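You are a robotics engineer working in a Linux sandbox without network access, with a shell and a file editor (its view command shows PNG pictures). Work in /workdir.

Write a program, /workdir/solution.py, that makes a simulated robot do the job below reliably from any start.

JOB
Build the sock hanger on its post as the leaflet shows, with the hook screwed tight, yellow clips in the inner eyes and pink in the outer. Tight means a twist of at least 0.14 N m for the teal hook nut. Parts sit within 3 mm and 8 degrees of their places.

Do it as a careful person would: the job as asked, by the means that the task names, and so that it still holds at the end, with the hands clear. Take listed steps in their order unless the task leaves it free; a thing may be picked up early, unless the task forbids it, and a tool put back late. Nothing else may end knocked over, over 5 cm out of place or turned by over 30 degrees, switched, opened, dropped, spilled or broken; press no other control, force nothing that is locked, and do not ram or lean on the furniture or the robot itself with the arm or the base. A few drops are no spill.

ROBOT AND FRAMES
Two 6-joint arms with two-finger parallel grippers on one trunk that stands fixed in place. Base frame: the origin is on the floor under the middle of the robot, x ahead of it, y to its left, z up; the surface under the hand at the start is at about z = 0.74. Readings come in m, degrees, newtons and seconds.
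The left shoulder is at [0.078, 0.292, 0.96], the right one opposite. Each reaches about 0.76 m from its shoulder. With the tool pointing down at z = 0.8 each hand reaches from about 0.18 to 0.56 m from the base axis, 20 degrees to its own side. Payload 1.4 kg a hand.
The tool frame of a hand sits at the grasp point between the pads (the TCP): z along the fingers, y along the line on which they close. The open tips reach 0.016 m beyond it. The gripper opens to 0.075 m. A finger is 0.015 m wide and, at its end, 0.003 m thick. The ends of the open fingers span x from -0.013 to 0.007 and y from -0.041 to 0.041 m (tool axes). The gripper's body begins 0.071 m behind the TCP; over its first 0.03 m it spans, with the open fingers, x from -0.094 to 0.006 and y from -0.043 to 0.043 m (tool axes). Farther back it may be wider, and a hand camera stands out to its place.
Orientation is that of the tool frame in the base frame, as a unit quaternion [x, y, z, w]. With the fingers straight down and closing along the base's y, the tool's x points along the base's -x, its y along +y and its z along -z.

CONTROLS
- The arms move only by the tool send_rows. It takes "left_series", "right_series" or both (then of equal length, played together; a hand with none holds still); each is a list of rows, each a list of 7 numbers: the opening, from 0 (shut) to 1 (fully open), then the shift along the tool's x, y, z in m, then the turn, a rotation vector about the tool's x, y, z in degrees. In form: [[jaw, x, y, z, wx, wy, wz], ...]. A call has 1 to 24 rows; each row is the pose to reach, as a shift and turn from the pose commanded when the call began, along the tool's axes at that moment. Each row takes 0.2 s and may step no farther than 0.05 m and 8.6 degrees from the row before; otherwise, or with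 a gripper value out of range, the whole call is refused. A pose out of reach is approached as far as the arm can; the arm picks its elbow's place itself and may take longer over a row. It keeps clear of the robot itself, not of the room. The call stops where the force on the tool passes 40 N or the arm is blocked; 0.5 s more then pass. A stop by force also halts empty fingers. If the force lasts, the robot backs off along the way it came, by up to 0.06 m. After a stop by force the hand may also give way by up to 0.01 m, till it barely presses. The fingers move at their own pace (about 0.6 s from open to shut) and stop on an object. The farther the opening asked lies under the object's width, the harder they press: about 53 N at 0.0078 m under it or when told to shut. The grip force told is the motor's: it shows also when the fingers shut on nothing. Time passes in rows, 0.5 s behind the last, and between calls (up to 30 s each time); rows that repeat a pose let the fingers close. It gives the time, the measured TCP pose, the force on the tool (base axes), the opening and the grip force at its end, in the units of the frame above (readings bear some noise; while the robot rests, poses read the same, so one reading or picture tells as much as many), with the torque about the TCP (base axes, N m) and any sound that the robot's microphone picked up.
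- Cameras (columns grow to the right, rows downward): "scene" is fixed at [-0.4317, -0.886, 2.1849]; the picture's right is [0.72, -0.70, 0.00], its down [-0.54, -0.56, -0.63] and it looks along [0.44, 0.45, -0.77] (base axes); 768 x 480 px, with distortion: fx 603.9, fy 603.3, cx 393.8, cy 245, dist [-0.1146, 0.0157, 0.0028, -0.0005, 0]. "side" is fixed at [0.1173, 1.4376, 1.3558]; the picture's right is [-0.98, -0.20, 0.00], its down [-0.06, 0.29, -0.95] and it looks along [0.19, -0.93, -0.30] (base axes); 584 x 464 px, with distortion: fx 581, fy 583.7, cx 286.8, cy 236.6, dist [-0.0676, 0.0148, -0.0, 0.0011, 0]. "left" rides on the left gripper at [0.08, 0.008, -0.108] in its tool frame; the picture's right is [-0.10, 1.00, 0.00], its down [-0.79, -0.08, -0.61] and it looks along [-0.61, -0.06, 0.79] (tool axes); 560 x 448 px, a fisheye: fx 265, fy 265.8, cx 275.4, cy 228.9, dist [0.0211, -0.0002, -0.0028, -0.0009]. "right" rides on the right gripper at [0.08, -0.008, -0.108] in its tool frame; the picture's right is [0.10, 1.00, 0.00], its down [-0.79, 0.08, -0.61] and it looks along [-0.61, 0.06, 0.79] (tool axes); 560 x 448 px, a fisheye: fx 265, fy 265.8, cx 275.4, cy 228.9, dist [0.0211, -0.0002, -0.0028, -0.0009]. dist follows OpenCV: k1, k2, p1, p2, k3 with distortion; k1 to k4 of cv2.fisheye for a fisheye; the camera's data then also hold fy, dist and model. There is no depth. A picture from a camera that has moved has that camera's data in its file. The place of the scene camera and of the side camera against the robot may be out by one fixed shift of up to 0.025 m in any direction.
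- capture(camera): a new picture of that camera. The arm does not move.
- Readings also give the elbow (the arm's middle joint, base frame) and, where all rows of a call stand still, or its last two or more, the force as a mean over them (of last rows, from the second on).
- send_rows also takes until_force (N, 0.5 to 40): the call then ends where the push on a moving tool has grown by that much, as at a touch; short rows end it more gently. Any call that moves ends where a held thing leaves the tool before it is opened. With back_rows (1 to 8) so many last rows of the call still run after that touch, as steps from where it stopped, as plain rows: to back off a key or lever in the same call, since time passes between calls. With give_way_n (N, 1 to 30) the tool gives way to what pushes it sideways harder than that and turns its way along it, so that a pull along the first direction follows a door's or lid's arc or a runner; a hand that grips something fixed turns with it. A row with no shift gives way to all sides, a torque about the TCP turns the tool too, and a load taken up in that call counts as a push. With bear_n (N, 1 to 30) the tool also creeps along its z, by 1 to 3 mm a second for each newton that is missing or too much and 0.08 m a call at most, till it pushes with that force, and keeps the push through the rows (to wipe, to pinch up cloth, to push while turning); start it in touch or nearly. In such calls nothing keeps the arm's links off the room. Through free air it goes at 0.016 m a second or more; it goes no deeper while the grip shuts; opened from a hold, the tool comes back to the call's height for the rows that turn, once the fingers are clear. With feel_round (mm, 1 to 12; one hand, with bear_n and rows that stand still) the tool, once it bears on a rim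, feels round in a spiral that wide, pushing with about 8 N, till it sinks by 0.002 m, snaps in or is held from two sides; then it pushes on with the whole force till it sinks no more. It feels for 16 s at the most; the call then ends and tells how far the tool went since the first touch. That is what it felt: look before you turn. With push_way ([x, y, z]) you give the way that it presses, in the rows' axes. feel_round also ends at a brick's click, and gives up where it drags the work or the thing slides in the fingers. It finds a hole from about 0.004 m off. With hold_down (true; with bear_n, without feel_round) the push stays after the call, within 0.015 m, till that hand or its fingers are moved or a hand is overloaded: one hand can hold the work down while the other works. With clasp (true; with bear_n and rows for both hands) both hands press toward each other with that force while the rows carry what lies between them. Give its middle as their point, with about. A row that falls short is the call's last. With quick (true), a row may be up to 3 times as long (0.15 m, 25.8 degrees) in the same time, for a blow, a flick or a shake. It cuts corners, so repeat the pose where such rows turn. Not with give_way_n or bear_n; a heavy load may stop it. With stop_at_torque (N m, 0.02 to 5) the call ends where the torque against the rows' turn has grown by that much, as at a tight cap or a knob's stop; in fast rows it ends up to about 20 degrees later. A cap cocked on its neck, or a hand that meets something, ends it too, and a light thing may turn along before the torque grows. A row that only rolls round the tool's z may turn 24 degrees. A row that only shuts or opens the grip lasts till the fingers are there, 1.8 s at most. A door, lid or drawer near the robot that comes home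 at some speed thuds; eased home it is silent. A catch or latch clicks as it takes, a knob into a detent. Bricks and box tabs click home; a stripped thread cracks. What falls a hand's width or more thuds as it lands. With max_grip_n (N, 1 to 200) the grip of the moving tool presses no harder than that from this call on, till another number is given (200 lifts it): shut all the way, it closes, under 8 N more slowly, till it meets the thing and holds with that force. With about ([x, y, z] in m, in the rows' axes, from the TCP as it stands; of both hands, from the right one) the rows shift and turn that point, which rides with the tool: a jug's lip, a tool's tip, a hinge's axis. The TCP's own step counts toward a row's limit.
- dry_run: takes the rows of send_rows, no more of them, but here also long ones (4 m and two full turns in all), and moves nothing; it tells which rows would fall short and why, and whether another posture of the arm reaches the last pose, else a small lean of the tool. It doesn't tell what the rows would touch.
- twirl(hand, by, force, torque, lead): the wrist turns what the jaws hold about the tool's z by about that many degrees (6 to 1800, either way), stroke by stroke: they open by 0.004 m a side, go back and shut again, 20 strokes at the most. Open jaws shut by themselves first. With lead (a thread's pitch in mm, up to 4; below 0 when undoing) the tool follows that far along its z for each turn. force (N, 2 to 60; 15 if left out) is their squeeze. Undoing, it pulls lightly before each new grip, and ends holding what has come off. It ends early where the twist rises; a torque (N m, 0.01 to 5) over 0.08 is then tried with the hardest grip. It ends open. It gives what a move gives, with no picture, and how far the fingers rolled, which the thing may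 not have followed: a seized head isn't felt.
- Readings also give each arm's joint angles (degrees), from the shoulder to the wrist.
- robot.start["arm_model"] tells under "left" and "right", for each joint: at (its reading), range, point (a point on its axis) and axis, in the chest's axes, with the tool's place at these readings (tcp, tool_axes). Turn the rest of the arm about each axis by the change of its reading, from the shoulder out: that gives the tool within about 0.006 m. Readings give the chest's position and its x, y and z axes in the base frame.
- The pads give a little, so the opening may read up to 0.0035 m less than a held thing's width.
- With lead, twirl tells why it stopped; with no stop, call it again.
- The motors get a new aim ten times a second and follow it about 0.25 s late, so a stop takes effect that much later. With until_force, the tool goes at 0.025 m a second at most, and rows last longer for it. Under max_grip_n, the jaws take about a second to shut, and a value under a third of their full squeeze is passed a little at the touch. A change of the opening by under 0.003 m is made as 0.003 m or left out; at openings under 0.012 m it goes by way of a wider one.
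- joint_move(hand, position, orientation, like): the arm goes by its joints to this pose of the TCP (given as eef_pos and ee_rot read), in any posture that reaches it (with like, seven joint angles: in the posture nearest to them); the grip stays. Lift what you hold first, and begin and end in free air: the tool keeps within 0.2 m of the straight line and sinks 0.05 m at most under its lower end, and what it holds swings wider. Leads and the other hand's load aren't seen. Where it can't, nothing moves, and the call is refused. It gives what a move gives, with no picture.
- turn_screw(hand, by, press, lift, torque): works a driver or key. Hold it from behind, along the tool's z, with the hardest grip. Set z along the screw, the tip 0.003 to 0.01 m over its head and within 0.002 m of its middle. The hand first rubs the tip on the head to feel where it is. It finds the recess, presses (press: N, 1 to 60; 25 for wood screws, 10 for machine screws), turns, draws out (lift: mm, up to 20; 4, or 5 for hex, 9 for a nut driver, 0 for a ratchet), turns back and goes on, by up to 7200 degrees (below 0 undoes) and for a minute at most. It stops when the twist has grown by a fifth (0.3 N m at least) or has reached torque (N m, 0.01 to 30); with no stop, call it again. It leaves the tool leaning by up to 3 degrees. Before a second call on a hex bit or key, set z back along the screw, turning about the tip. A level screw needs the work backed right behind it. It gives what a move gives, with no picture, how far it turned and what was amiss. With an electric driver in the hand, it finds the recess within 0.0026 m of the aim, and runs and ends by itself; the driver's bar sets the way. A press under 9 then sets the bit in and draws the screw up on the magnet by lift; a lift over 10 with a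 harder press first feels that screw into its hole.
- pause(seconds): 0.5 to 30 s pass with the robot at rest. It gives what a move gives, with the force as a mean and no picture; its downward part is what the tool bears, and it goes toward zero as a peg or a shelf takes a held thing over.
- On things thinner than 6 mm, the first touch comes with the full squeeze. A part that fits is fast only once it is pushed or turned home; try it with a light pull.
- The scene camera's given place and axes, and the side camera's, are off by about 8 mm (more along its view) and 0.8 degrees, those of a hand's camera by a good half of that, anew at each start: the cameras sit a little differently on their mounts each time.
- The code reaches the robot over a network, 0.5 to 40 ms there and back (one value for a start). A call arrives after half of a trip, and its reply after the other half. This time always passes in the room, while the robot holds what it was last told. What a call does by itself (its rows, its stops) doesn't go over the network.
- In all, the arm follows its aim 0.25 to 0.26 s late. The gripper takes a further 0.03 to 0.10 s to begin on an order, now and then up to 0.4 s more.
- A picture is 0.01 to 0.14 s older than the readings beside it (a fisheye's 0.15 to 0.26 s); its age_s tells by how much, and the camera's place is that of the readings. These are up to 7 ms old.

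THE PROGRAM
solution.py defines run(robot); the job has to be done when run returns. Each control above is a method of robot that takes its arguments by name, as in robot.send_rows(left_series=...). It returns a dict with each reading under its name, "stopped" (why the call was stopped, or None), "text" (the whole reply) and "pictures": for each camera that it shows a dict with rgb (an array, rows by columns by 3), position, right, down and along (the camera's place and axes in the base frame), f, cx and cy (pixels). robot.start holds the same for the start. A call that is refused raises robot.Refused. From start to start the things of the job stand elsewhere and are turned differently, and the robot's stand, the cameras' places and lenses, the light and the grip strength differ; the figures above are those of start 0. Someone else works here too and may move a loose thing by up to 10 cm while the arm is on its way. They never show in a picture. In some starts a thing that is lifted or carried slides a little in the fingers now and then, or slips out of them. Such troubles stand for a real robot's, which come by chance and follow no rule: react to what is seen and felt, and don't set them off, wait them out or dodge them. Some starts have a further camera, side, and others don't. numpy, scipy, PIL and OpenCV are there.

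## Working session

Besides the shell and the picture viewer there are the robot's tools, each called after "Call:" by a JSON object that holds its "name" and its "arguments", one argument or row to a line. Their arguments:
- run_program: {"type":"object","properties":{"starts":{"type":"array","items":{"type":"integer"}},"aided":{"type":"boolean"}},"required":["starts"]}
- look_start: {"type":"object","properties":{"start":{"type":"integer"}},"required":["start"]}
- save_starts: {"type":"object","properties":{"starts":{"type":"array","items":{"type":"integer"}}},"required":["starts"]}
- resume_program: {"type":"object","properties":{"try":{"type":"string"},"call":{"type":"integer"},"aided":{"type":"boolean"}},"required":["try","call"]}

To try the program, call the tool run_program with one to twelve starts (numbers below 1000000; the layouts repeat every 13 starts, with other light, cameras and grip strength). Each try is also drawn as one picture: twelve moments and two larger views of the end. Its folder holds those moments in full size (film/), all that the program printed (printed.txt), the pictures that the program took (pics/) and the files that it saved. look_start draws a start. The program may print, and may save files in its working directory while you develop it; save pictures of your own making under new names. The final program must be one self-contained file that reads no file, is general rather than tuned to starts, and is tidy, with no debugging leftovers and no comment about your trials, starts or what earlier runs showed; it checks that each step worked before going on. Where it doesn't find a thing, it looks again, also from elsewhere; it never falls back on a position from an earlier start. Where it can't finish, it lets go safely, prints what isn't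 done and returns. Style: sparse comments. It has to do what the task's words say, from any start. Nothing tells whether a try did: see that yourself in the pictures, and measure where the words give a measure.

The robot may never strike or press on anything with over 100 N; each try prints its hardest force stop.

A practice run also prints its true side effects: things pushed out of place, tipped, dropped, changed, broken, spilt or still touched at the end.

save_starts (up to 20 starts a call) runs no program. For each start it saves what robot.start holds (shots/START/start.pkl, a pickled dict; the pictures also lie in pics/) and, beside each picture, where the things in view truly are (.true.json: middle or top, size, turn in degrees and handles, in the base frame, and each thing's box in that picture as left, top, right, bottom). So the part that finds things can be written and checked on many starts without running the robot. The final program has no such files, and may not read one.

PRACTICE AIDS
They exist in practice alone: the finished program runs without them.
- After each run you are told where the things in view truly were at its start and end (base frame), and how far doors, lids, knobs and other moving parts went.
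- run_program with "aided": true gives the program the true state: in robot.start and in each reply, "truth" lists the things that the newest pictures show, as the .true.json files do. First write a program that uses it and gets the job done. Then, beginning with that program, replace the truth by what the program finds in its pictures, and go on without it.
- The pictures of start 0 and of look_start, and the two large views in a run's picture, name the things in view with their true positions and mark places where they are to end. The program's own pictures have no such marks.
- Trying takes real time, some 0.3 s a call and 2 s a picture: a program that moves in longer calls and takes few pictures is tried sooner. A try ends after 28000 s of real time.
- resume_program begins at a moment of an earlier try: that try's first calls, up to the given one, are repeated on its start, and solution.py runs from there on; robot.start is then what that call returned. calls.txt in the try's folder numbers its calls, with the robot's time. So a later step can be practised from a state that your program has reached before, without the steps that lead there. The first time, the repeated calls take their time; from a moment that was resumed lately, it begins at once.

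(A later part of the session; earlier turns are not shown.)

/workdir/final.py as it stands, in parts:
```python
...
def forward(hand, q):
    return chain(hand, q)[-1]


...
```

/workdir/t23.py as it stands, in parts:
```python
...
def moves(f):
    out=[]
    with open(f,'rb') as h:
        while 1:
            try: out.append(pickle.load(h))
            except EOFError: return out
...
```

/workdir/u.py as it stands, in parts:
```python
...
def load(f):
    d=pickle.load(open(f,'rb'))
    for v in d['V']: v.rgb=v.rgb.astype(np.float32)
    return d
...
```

```bash
cd /workdir; cat > t82.py <<'EOF'
"""t82.py RUN c0 c1: moves with start, change, lead and miss"""
from u import *
from j_build import *
R=glob.glob('runs/'+sys.argv[1])[0];f=open(R+'/moves.pkl','rb')
while 1:
    try: c,hand,start,path,before,aim,q,lead,way,free=pickle.load(f)
    except EOFError: break
    if int(sys.argv[2])<=c<=int(sys.argv[3]):
        F=lambda v:' '.join('%5.1f'%x for x in (v/DEG)[:4])
        print(c,hand[0],'%2d'%len(path),'goal',(path[-1]/DEG).round()[:4],'| chg',F(path[-1]-start),'| lead',F(lead),'| aim-q',F(aim-q),'| miss',F(q-path[-1]),(gap(forward(hand,q),forward(hand,path[-1]))/U).round(1)[:3],'' if free else 'T')
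EOF
python3 t82.py 039_start2011 290 420 | cut -c1-200
```

```text
291 r  3 goal [19. 40. 73. 50.] | chg   0.0  -1.3  -3.6   4.9 | lead  -0.0  -2.3   1.0  -0.3 | aim-q  -0.1  -2.7   2.0  -0.7 | miss   0.1   0.4  -1.1   0.4 [3.  1.3 1.8] 
292 r  9 goal [50. 43. 86. 39.] | chg  30.3   2.4  14.8 -11.7 | lead   0.3  -0.3   2.3  -1.5 | aim-q   0.7  -0.2   2.8  -1.6 | miss  -0.4  -0.1  -0.5   0.2 [3.3 0.  2.5] 
294 r  3 goal [49. 45. 87. 36.] | chg   0.3   1.8   0.8  -2.8 | lead   0.3  -0.3   2.4  -1.5 | aim-q   0.5  -0.4   2.9  -2.0 | miss  -0.2   0.2  -0.5   0.5 [ 1.3 -0.5  0.5] 
296 r  3 goal [49. 47. 86. 34.] | chg  -0.6   2.2   0.1  -2.5 | lead  -0.7  -0.3   2.4  -1.6 | aim-q  -0.3   0.1   2.3  -1.4 | miss  -0.4  -0.4   0.2  -0.2 [ 3.  -1.9  2.4] 
298 r  3 goal [49. 46. 87. 35.] | chg   0.9  -1.3   0.4   1.3 | lead   0.3  -2.4   2.4  -0.4 | aim-q   0.6  -2.2   2.1  -0.3 | miss  -0.3  -0.2   0.4  -0.1 [-0.1 -1.8 -0.3] 
300 r  3 goal [49. 47. 87. 34.] | chg  -0.0   1.6  -0.5  -1.6 | lead  -0.0  -0.2   1.0  -1.5 | aim-q   0.2   0.0   1.4  -1.5 | miss  -0.2  -0.2  -0.4   0.0 [3.5 1.  3.6] 
301 r  4 goal [50. 42. 87. 37.] | chg   0.9  -4.5   0.9   3.9 | lead   0.3  -2.3   2.4  -0.4 | aim-q   0.6  -2.1   2.0   0.1 | miss  -0.3  -0.3   0.4  -0.4 [ 1.  -1.   0.3] 
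302 r 18 goal [46. 51. 56. 69.] | chg  -3.0   9.3 -31.9  32.1 | lead  -0.7  -0.2   1.0  -0.3 | aim-q   0.1  -0.9   2.7  -1.0 | miss  -0.7   0.7  -1.7   0.7 [ 6.9 -1.8  1.5] 
305 r 19 goal [48. 51. 54. 73.] | chg   2.6  -0.9   0.2   2.9 | lead   0.3  -2.3   2.4  -0.4 | aim-q   0.4  -2.3   2.3  -0.7 | miss  -0.1  -0.0   0.1   0.3 [-0.6 -2.2 -0.4] 
308 r  5 goal [43. 59. 57. 65.] | chg  -4.8   7.2   3.4  -8.3 | lead  -0.7  -0.3   2.4  -1.5 | aim-q  -0.1  -0.8   3.6  -1.8 | miss  -0.6   0.5  -1.2   0.3 [ 6.2 -1.5  0.5] 
310 r  3 goal [43. 60. 59. 63.] | chg   0.6   0.6   2.7  -2.8 | lead   0.3  -0.3   2.5  -1.6 | aim-q   0.5  -0.8   3.5  -1.9 | miss  -0.1   0.4  -1.0   0.3 [2.6 1.1 0.5] 
312 r  3 goal [44. 61. 60. 60.] | chg   0.4   0.7   2.5  -3.1 | lead   0.3  -0.3   2.5  -1.6 | aim-q   0.4  -0.4   3.0  -1.6 | miss  -0.1   0.1  -0.4  -0.1 [2.  1.3 0.9] 
314 r  4 goal [43. 59. 57. 65.] | chg  -0.0  -2.3  -2.4   4.6 | lead  -0.0  -2.3   1.1  -0.4 | aim-q   0.2  -3.1   2.9  -1.1 | miss  -0.2   0.8  -1.8   0.8 [3.8 1.4 0.8] 
316 r  3 goal [43. 58. 52. 70.] | chg  -0.0  -1.3  -3.2   4.6 | lead  -0.0  -2.4   1.1  -0.4 | aim-q   0.1  -2.8   2.4  -0.8 | miss  -0.1   0.4  -1.3   0.4 [2.9 2.  2.1] 
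318 r 28 goal [31. 33. 84. 65.] | chg -12.5 -25.7  32.8  -5.2 | lead  -0.6  -2.4   2.6  -1.6 | aim-q  -0.2  -2.4   2.4  -1.0 | miss  -0.5  -0.0   0.2  -0.6 [ 2.7 -2.4 -0.8] 
319 r  3 goal [31. 34. 87. 60.] | chg   0.5   1.5   3.3  -4.4 | lead   0.3  -0.3   2.6  -1.6 | aim-q   0.4  -0.3   1.7  -0.9 | miss  -0.1  -0.0   0.9  -0.8 [-1.  -1.2 -3.3] 
321 r  3 goal [31. 36. 89. 57.] | chg   0.2   1.7   0.7  -2.5 | lead   0.3  -0.3   2.5  -1.6 | aim-q   0.4  -0.5   2.0  -1.1 | miss  -0.1   0.2   0.6  -0.4 [-1.6 -1.1 -3.7] 
323 r  3 goal [31. 35. 88. 59.] | chg   0.1  -1.0  -1.6   2.3 | lead   0.3  -2.4   1.2  -0.5 | aim-q   0.4  -2.2   1.1  -0.0 | miss  -0.1  -0.2   0.1  -0.5 [2.3 0.5 1.3] 
324 r  3 goal [31. 36. 89. 57.] | chg   0.1   1.0   1.1  -1.4 | lead   0.3  -0.3   2.5  -1.5 | aim-q   0.4  -0.4   1.7  -0.6 | miss  -0.0   0.0   0.8  -0.9 [-1.2  0.2 -3.8] 
326 r  3 goal [31. 35. 88. 58.] | chg   0.1  -1.2  -1.4   2.2 | lead   0.3  -2.4   1.2  -0.4 | aim-q   0.4  -2.3   1.4  -0.3 | miss  -0.1  -0.1  -0.2  -0.1 [1.5 0.8 1.3] 
327 r  3 goal [31. 36. 89. 56.] | chg   0.1   0.9   1.4  -1.8 | lead   0.3  -0.3   2.5  -1.4 | aim-q   0.3  -0.5   2.2  -1.2 | miss   0.0   0.1   0.2  -0.2 [-0.4 -0.5 -1.7] 
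329 r  3 goal [31. 37. 91. 53.] | chg  -0.4   0.8   1.5  -2.7 | lead  -0.6  -0.4   2.4  -1.4 | aim-q  -0.4  -0.1   2.2  -1.4 | miss  -0.2  -0.3   0.2  -0.0 [ 0.3 -0.8  1.2] T
332 r  4 goal [31. 34. 88. 59.] | chg   0.0  -2.6  -3.3   5.8 | lead  -0.0  -2.4   1.2  -0.4 | aim-q  -0.0  -2.3   1.2  -0.2 | miss   0.0  -0.1  -0.0  -0.2 [1.1 0.8 0.9] 
334 r 22 goal [61. 59. 52. 54.] | chg  30.1  25.6 -36.4  -4.5 | lead   0.3  -0.4   1.2  -1.4 | aim-q   0.7  -0.8   2.7  -1.1 | miss  -0.4   0.4  -1.5  -0.3 [5.8 4.8 4. ] 
335 r  3 goal [61. 61. 55. 50.] | chg   0.4   1.0   4.6  -4.2 | lead   0.4  -0.4   2.4  -1.4 | aim-q   0.6  -0.5   3.1  -1.4 | miss  -0.2   0.0  -0.7  -0.0 [2.8 1.9 2.9] 
337 r  3 goal [60. 63. 54. 49.] | chg   0.0   1.9  -0.1  -1.4 | lead  -0.0  -0.4   1.3  -1.4 | aim-q   0.3  -0.6   2.5  -1.1 | miss  -0.3   0.2  -1.2  -0.4 [5.9 4.4 4.6] 
339 r  3 goal [59. 65. 52. 48.] | chg  -1.0   2.2  -0.3  -0.6 | lead  -0.6  -0.4   1.3  -1.4 | aim-q   0.1  -0.6   3.2  -1.6 | miss  -0.7   0.2  -1.9   0.2 [8.6 3.5 7.2] 
341 r  3 goal [60. 64. 52. 49.] | chg   1.8  -1.2   1.8   1.3 | lead   0.4  -2.4   2.5  -0.4 | aim-q   0.6  -2.5   2.5  -0.8 | miss  -0.2   0.1  -0.0   0.4 [ 0.7 -2.8 -1.1] 
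343 r  3 goal [59. 65. 52. 48.] | chg  -0.5   1.4  -0.8  -1.5 | lead  -0.5  -0.5   1.3  -1.4 | aim-q  -0.1  -0.6   3.1  -2.0 | miss  -0.5   0.2  -1.8   0.6 [5.9 3.3 7. ] 
344 r  4 goal [61. 61. 52. 51.] | chg   1.7  -4.4   2.5   2.6 | lead   0.4  -2.4   2.5  -0.4 | aim-q   0.7  -2.4   2.8  -0.6 | miss  -0.2   0.0  -0.3   0.2 [ 1.5 -0.5  1.2] 
346 r 29 goal [-50.   5.  88.  78.] | chg -110.5 -56.1  36.1  26.6 | lead  -0.5  -2.4   2.5  -0.5 | aim-q  -1.5  -1.3   1.1   0.2 | miss   1.0  -1.1   1.4  -0.7 [ 1.9  5.9 -1.1] 
347 l 21 goal [-30.  26.  98.  51.] | chg -80.0  21.7  10.2 -27.1 | lead  -0.2   0.8   0.5  -0.5 | aim-q  -0.1   0.4   0.6  -0.3 | miss  -0.1   0.4  -0.2  -0.2 [ 0.3 -1.7 -1.9] 
350 l 23 goal [-23.  33.  86.  66.] | chg   6.8   6.4 -12.3  15.5 | lead   0.1   0.7  -0.5   0.5 | aim-q   0.3   0.3  -0.1   0.0 | miss  -0.1   0.4  -0.4   0.5 [-0.8 -0.3 -1.1] 
352 l 15 goal [50.  5. 88. 78.] | chg  73.5 -28.6   2.7  11.4 | lead   0.1  -0.9   0.5   0.4 | aim-q   0.5  -0.4   0.0   0.4 | miss  -0.4  -0.4   0.5   0.0 [-0.3 -2.6  0. ] 
354 r 29 goal [59. 63. 55. 41.] | chg 108.1  59.1 -34.6 -36.7 | lead   0.4  -0.5   1.3  -1.4 | aim-q   0.6  -0.3   2.3  -1.4 | miss  -0.1  -0.1  -1.0  -0.0 [2.7 4.5 6. ] 
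356 r  3 goal [58. 65. 54. 39.] | chg  -0.6   2.1  -0.1  -1.7 | lead  -0.6  -0.5   1.4  -1.4 | aim-q   0.0  -0.5   3.4  -1.6 | miss  -0.6  -0.0  -2.0   0.2 [ 9.6  3.9 10.7] 
358 r  4 goal [60. 60. 56. 41.] | chg   2.0  -5.0   4.1   1.9 | lead   0.5  -2.3   2.5  -0.4 | aim-q   0.3  -1.3   0.7   0.3 | miss   0.2  -1.0   1.8  -0.7 [-3.1 -2.   0.5] 
360 r 29 goal [-50.   5.  88.  78.] | chg -109.9 -53.9  30.1  38.0 | lead  -0.6  -2.3   2.4  -0.3 | aim-q  -0.1  -0.6   0.2   0.3 | miss  -0.5  -1.7   2.2  -0.7 [-6.3  3.4 -1.8] 
361 l 22 goal [-36.  32.  91.  58.] | chg -85.2  27.9   2.4 -19.7 | lead  -0.2   0.7   0.5  -0.5 | aim-q  -0.1   0.7  -0.1  -0.2 | miss  -0.1  -0.0   0.5  -0.3 [-2.1  0.3 -2. ] 
363 l 21 goal [-27.  23. 100.  51.] | chg   8.4  -9.1   9.1  -6.6 | lead   0.2  -0.8   0.5  -0.5 | aim-q   0.2  -1.1   0.6  -0.6 | miss   0.0   0.3  -0.1   0.1 [-0.2  0.9 -1.7] 
365 l 15 goal [50.  5. 88. 78.] | chg  77.3 -18.6 -12.4  26.5 | lead   0.2  -0.8  -0.4   0.4 | aim-q   0.3  -1.3  -0.1   0.5 | miss  -0.1   0.4  -0.4  -0.1 [ 1.3  1.4 -0.5] 
367 r 29 goal [61. 62. 51. 53.] | chg 111.4  59.1 -39.2 -24.1 | lead   0.4  -0.5   1.4  -1.4 | aim-q   0.3   0.3   0.7  -0.7 | miss   0.2  -0.7   0.7  -0.7 [-0.4  2.6  3.8] 
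369 r  3 goal [60. 63. 53. 49.] | chg  -0.9   1.3   1.4  -3.2 | lead  -0.5  -0.4   2.3  -1.4 | aim-q  -0.2   0.5   1.3  -1.2 | miss  -0.3  -0.9   1.1  -0.1 [ 1.  -3.4  3. ] 
371 r  3 goal [60. 66. 51. 48.] | chg  -0.4   3.6  -2.9  -0.9 | lead  -0.5  -0.3   1.3  -1.4 | aim-q  -0.3   1.2  -0.9  -0.4 | miss  -0.2  -1.5   2.3  -1.0 [-0.1 -3.4  3.1] 
373 r  3 goal [60. 64. 52. 49.] | chg   0.9  -0.1  -1.4   2.0 | lead   0.4  -2.2   1.3  -0.3 | aim-q   0.4  -1.2  -1.0   0.6 | miss   0.0  -1.0   2.3  -0.8 [-2.8 -4.  -1.5] 
375 r  3 goal [59. 65. 52. 47.] | chg  -0.8   1.9  -2.1  -1.1 | lead  -0.5  -0.3   1.2  -1.3 | aim-q  -0.3   0.7   0.2  -0.9 | miss  -0.2  -1.0   1.1  -0.4 [ 1.6 -2.1  3.9] 
377 r  4 goal [59. 62. 51. 51.] | chg  -0.0  -2.1  -2.6   4.7 | lead  -0.0  -2.2   1.2  -0.2 | aim-q   0.0  -1.5  -0.4   0.3 | miss  -0.0  -0.7   1.6  -0.5 [-1.6 -3.3 -1. ] 
379 r 17 goal [19. 36. 73. 59.] | chg -40.7 -25.1  20.3   8.0 | lead  -0.5  -2.2   2.3  -0.2 | aim-q  -0.3  -0.9  -0.1   0.2 | miss  -0.2  -1.3   2.4  -0.3 [-7.2 -4.6 -1.4] 
380 r  4 goal [19. 38. 81. 48.] | chg   0.2   3.4   5.7  -9.8 | lead   0.4  -0.2   2.2  -1.2 | aim-q   0.2   0.6   0.6  -0.9 | miss   0.2  -0.8   1.6  -0.3 [-6.3  0.1 -1.5] 
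382 r  3 goal [19. 39. 84. 44.] | chg   0.4   1.4   1.8  -4.3 | lead   0.4  -0.2   2.2  -1.2 | aim-q   0.2   0.8   0.5  -0.7 | miss   0.2  -0.9   1.7  -0.5 [-5.7  0.3 -0.8] 
384 r  3 goal [19. 38. 83. 45.] | chg  -0.6   0.1  -2.5   1.9 | lead  -0.5  -0.1   1.1  -0.1 | aim-q  -0.4   0.0  -0.5   0.2 | miss  -0.1  -0.1   1.6  -0.3 [-7.2 -2.2 -6.6] 
385 r  3 goal [19. 39. 85. 43.] | chg   0.4   0.8  -0.5  -1.6 | lead   0.4  -0.1   1.0  -1.2 | aim-q   0.3   0.7   0.2  -0.9 | miss   0.1  -0.9   0.8  -0.2 [-1.9  0.4  2.9] 
387 r  3 goal [19. 38. 82. 46.] | chg  -0.4   0.6  -2.9   3.2 | lead  -0.5  -0.0   1.0  -0.1 | aim-q  -0.2   0.5  -0.9   0.5 | miss  -0.3  -0.5   1.9  -0.6 [-6.1 -4.6 -4.5] 
388 r  3 goal [19. 39. 84. 44.] | chg   0.6   1.2  -0.8  -1.3 | lead   0.4  -0.0   1.0  -1.1 | aim-q   0.2   0.7  -0.2  -0.6 | miss   0.2  -0.7   1.2  -0.6 [-3.4  1.7 -0.3] 
390 r  3 goal [19. 40. 85. 42.] | chg  -0.5   1.6   0.6  -2.3 | lead  -0.5   0.0   2.1  -1.1 | aim-q  -0.1   1.5   0.7  -0.6 | miss  -0.3  -1.5   1.4  -0.5 [-1.8 -4.2  5.6] T
392 r  3 goal [19. 37. 84. 45.] | chg  -0.0  -1.8  -2.6   4.3 | lead  -0.0  -2.1   0.9  -0.0 | aim-q  -0.0  -1.2  -0.4   0.1 | miss   0.0  -0.9   1.3  -0.1 [-4.8 -1.3  0.9] 
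393 r  3 goal [19. 37. 83. 46.] | chg   0.4   1.5  -2.2   0.4 | lead   0.4   0.0   0.9  -0.0 | aim-q   0.4   0.8  -0.6   0.2 | miss  -0.0  -0.8   1.4  -0.2 [-5.2 -1.6 -1. ] 
395 r  3 goal [19. 39. 84. 44.] | chg   0.4   2.6  -0.6  -1.7 | lead   0.4   0.1   0.8  -1.1 | aim-q   0.1   0.9   0.1  -0.4 | miss   0.3  -0.9   0.7  -0.7 [-0.3  2.3  3.5] 
397 r  3 goal [19. 38. 84. 45.] | chg  -0.7  -0.4  -1.0   1.7 | lead  -0.5  -2.0   0.8  -0.0 | aim-q  -0.2  -1.5  -0.1   0.1 | miss  -0.3  -0.5   0.9  -0.1 [-2.9 -3.  -0.6] 
398 r  3 goal [19. 38. 85. 43.] | chg   0.5   1.3   0.2  -1.8 | lead   0.4   0.1   2.1  -1.0 | aim-q   0.3   0.6   0.7  -1.2 | miss   0.1  -0.5   1.4   0.2 [-7.4 -1.4 -2.9] 
400 r  3 goal [19. 37. 85. 43.] | chg  -0.5  -0.8  -1.5   0.2 | lead  -0.5  -2.0   0.7   0.0 | aim-q  -0.4  -1.1  -0.6  -0.0 | miss  -0.1  -0.9   1.3   0.0 [-5.1 -2.6  0.6] 
401 r  3 goal [19. 38. 86. 42.] | chg   0.4   1.7  -0.2  -1.9 | lead   0.4   0.2   0.7  -1.0 | aim-q   0.4   0.9   0.2  -0.2 | miss   0.0  -0.7   0.5  -0.9 [1.8 0.7 3.4] 
403 r  4 goal [19. 40. 86. 41.] | chg   0.2   2.3  -0.3   0.1 | lead   0.4   0.3   0.7   0.0 | aim-q   0.4   1.0   0.3  -0.0 | miss   0.0  -0.7   0.4   0.0 [-0.5 -0.7  4. ] T
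405 r  4 goal [19. 37. 84. 46.] | chg  -0.0  -2.0  -2.8   4.7 | lead  -0.0  -2.0   0.7   0.0 | aim-q   0.1  -1.3  -0.4   0.3 | miss  -0.1  -0.6   1.0  -0.3 [-2.9 -1.5  0.1] 
406 r  3 goal [19. 37. 83. 46.] | chg   0.1   0.9  -1.5   0.5 | lead   0.4   0.3   0.6   0.0 | aim-q   0.3   0.6  -0.3  -0.1 | miss   0.1  -0.4   0.9   0.1 [-4.6 -1.3 -1.5] 
408 r  3 goal [19. 39. 85. 43.] | chg  -0.5   1.8   0.5  -2.6 | lead  -0.5   0.3   2.1  -1.0 | aim-q  -0.3   0.9   0.4  -0.7 | miss  -0.2  -0.6   1.7  -0.3 [-6.4 -4.  -3.2] 
410 r  3 goal [19. 37. 84. 44.] | chg   0.6  -0.6  -2.0   1.1 | lead   0.4  -1.9   0.6   0.0 | aim-q   0.2  -1.3  -0.6   0.3 | miss   0.2  -0.6   1.2  -0.3 [-4.5  0.6 -0.8] 
411 r  3 goal [19. 38. 85. 42.] | chg  -0.5   1.4  -0.1  -1.6 | lead  -0.5   0.4   0.5  -0.9 | aim-q  -0.1   1.3  -0.2  -0.0 | miss  -0.4  -0.9   0.7  -0.9 [ 1.9 -2.5  4. ] 
413 r  3 goal [19. 38. 83. 46.] | chg   0.5   0.8  -3.0   4.2 | lead   0.4   0.4   0.5   0.1 | aim-q   0.3   0.8  -0.9   0.7 | miss   0.1  -0.4   1.4  -0.7 [-4.2 -0.5 -3.3] 
414 r  3 goal [19. 39. 84. 44.] | chg  -0.1   1.1  -0.3  -1.2 | lead  -0.0   0.5   0.4  -0.9 | aim-q  -0.0   0.7   0.1  -0.6 | miss   0.0  -0.2   0.3  -0.3 [-0.2 -0.7  0.4] 
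416 r  3 goal [19. 40. 86. 40.] | chg   0.0   0.9   1.9  -3.1 | lead  -0.0   0.5   2.1  -0.8 | aim-q   0.0   1.4   1.3  -0.7 | miss  -0.0  -0.9   0.8  -0.2 [-1.1 -3.3  3.8] T
419 r  4 goal [21. 36. 86. 45.] | chg   2.0  -3.3  -1.0   5.2 | lead   0.4  -1.9   0.4   0.1 | aim-q   0.4  -1.2  -0.4   0.5 | miss   0.0  -0.7   0.9  -0.4 [-2.1 -0.1  1.3] 
```

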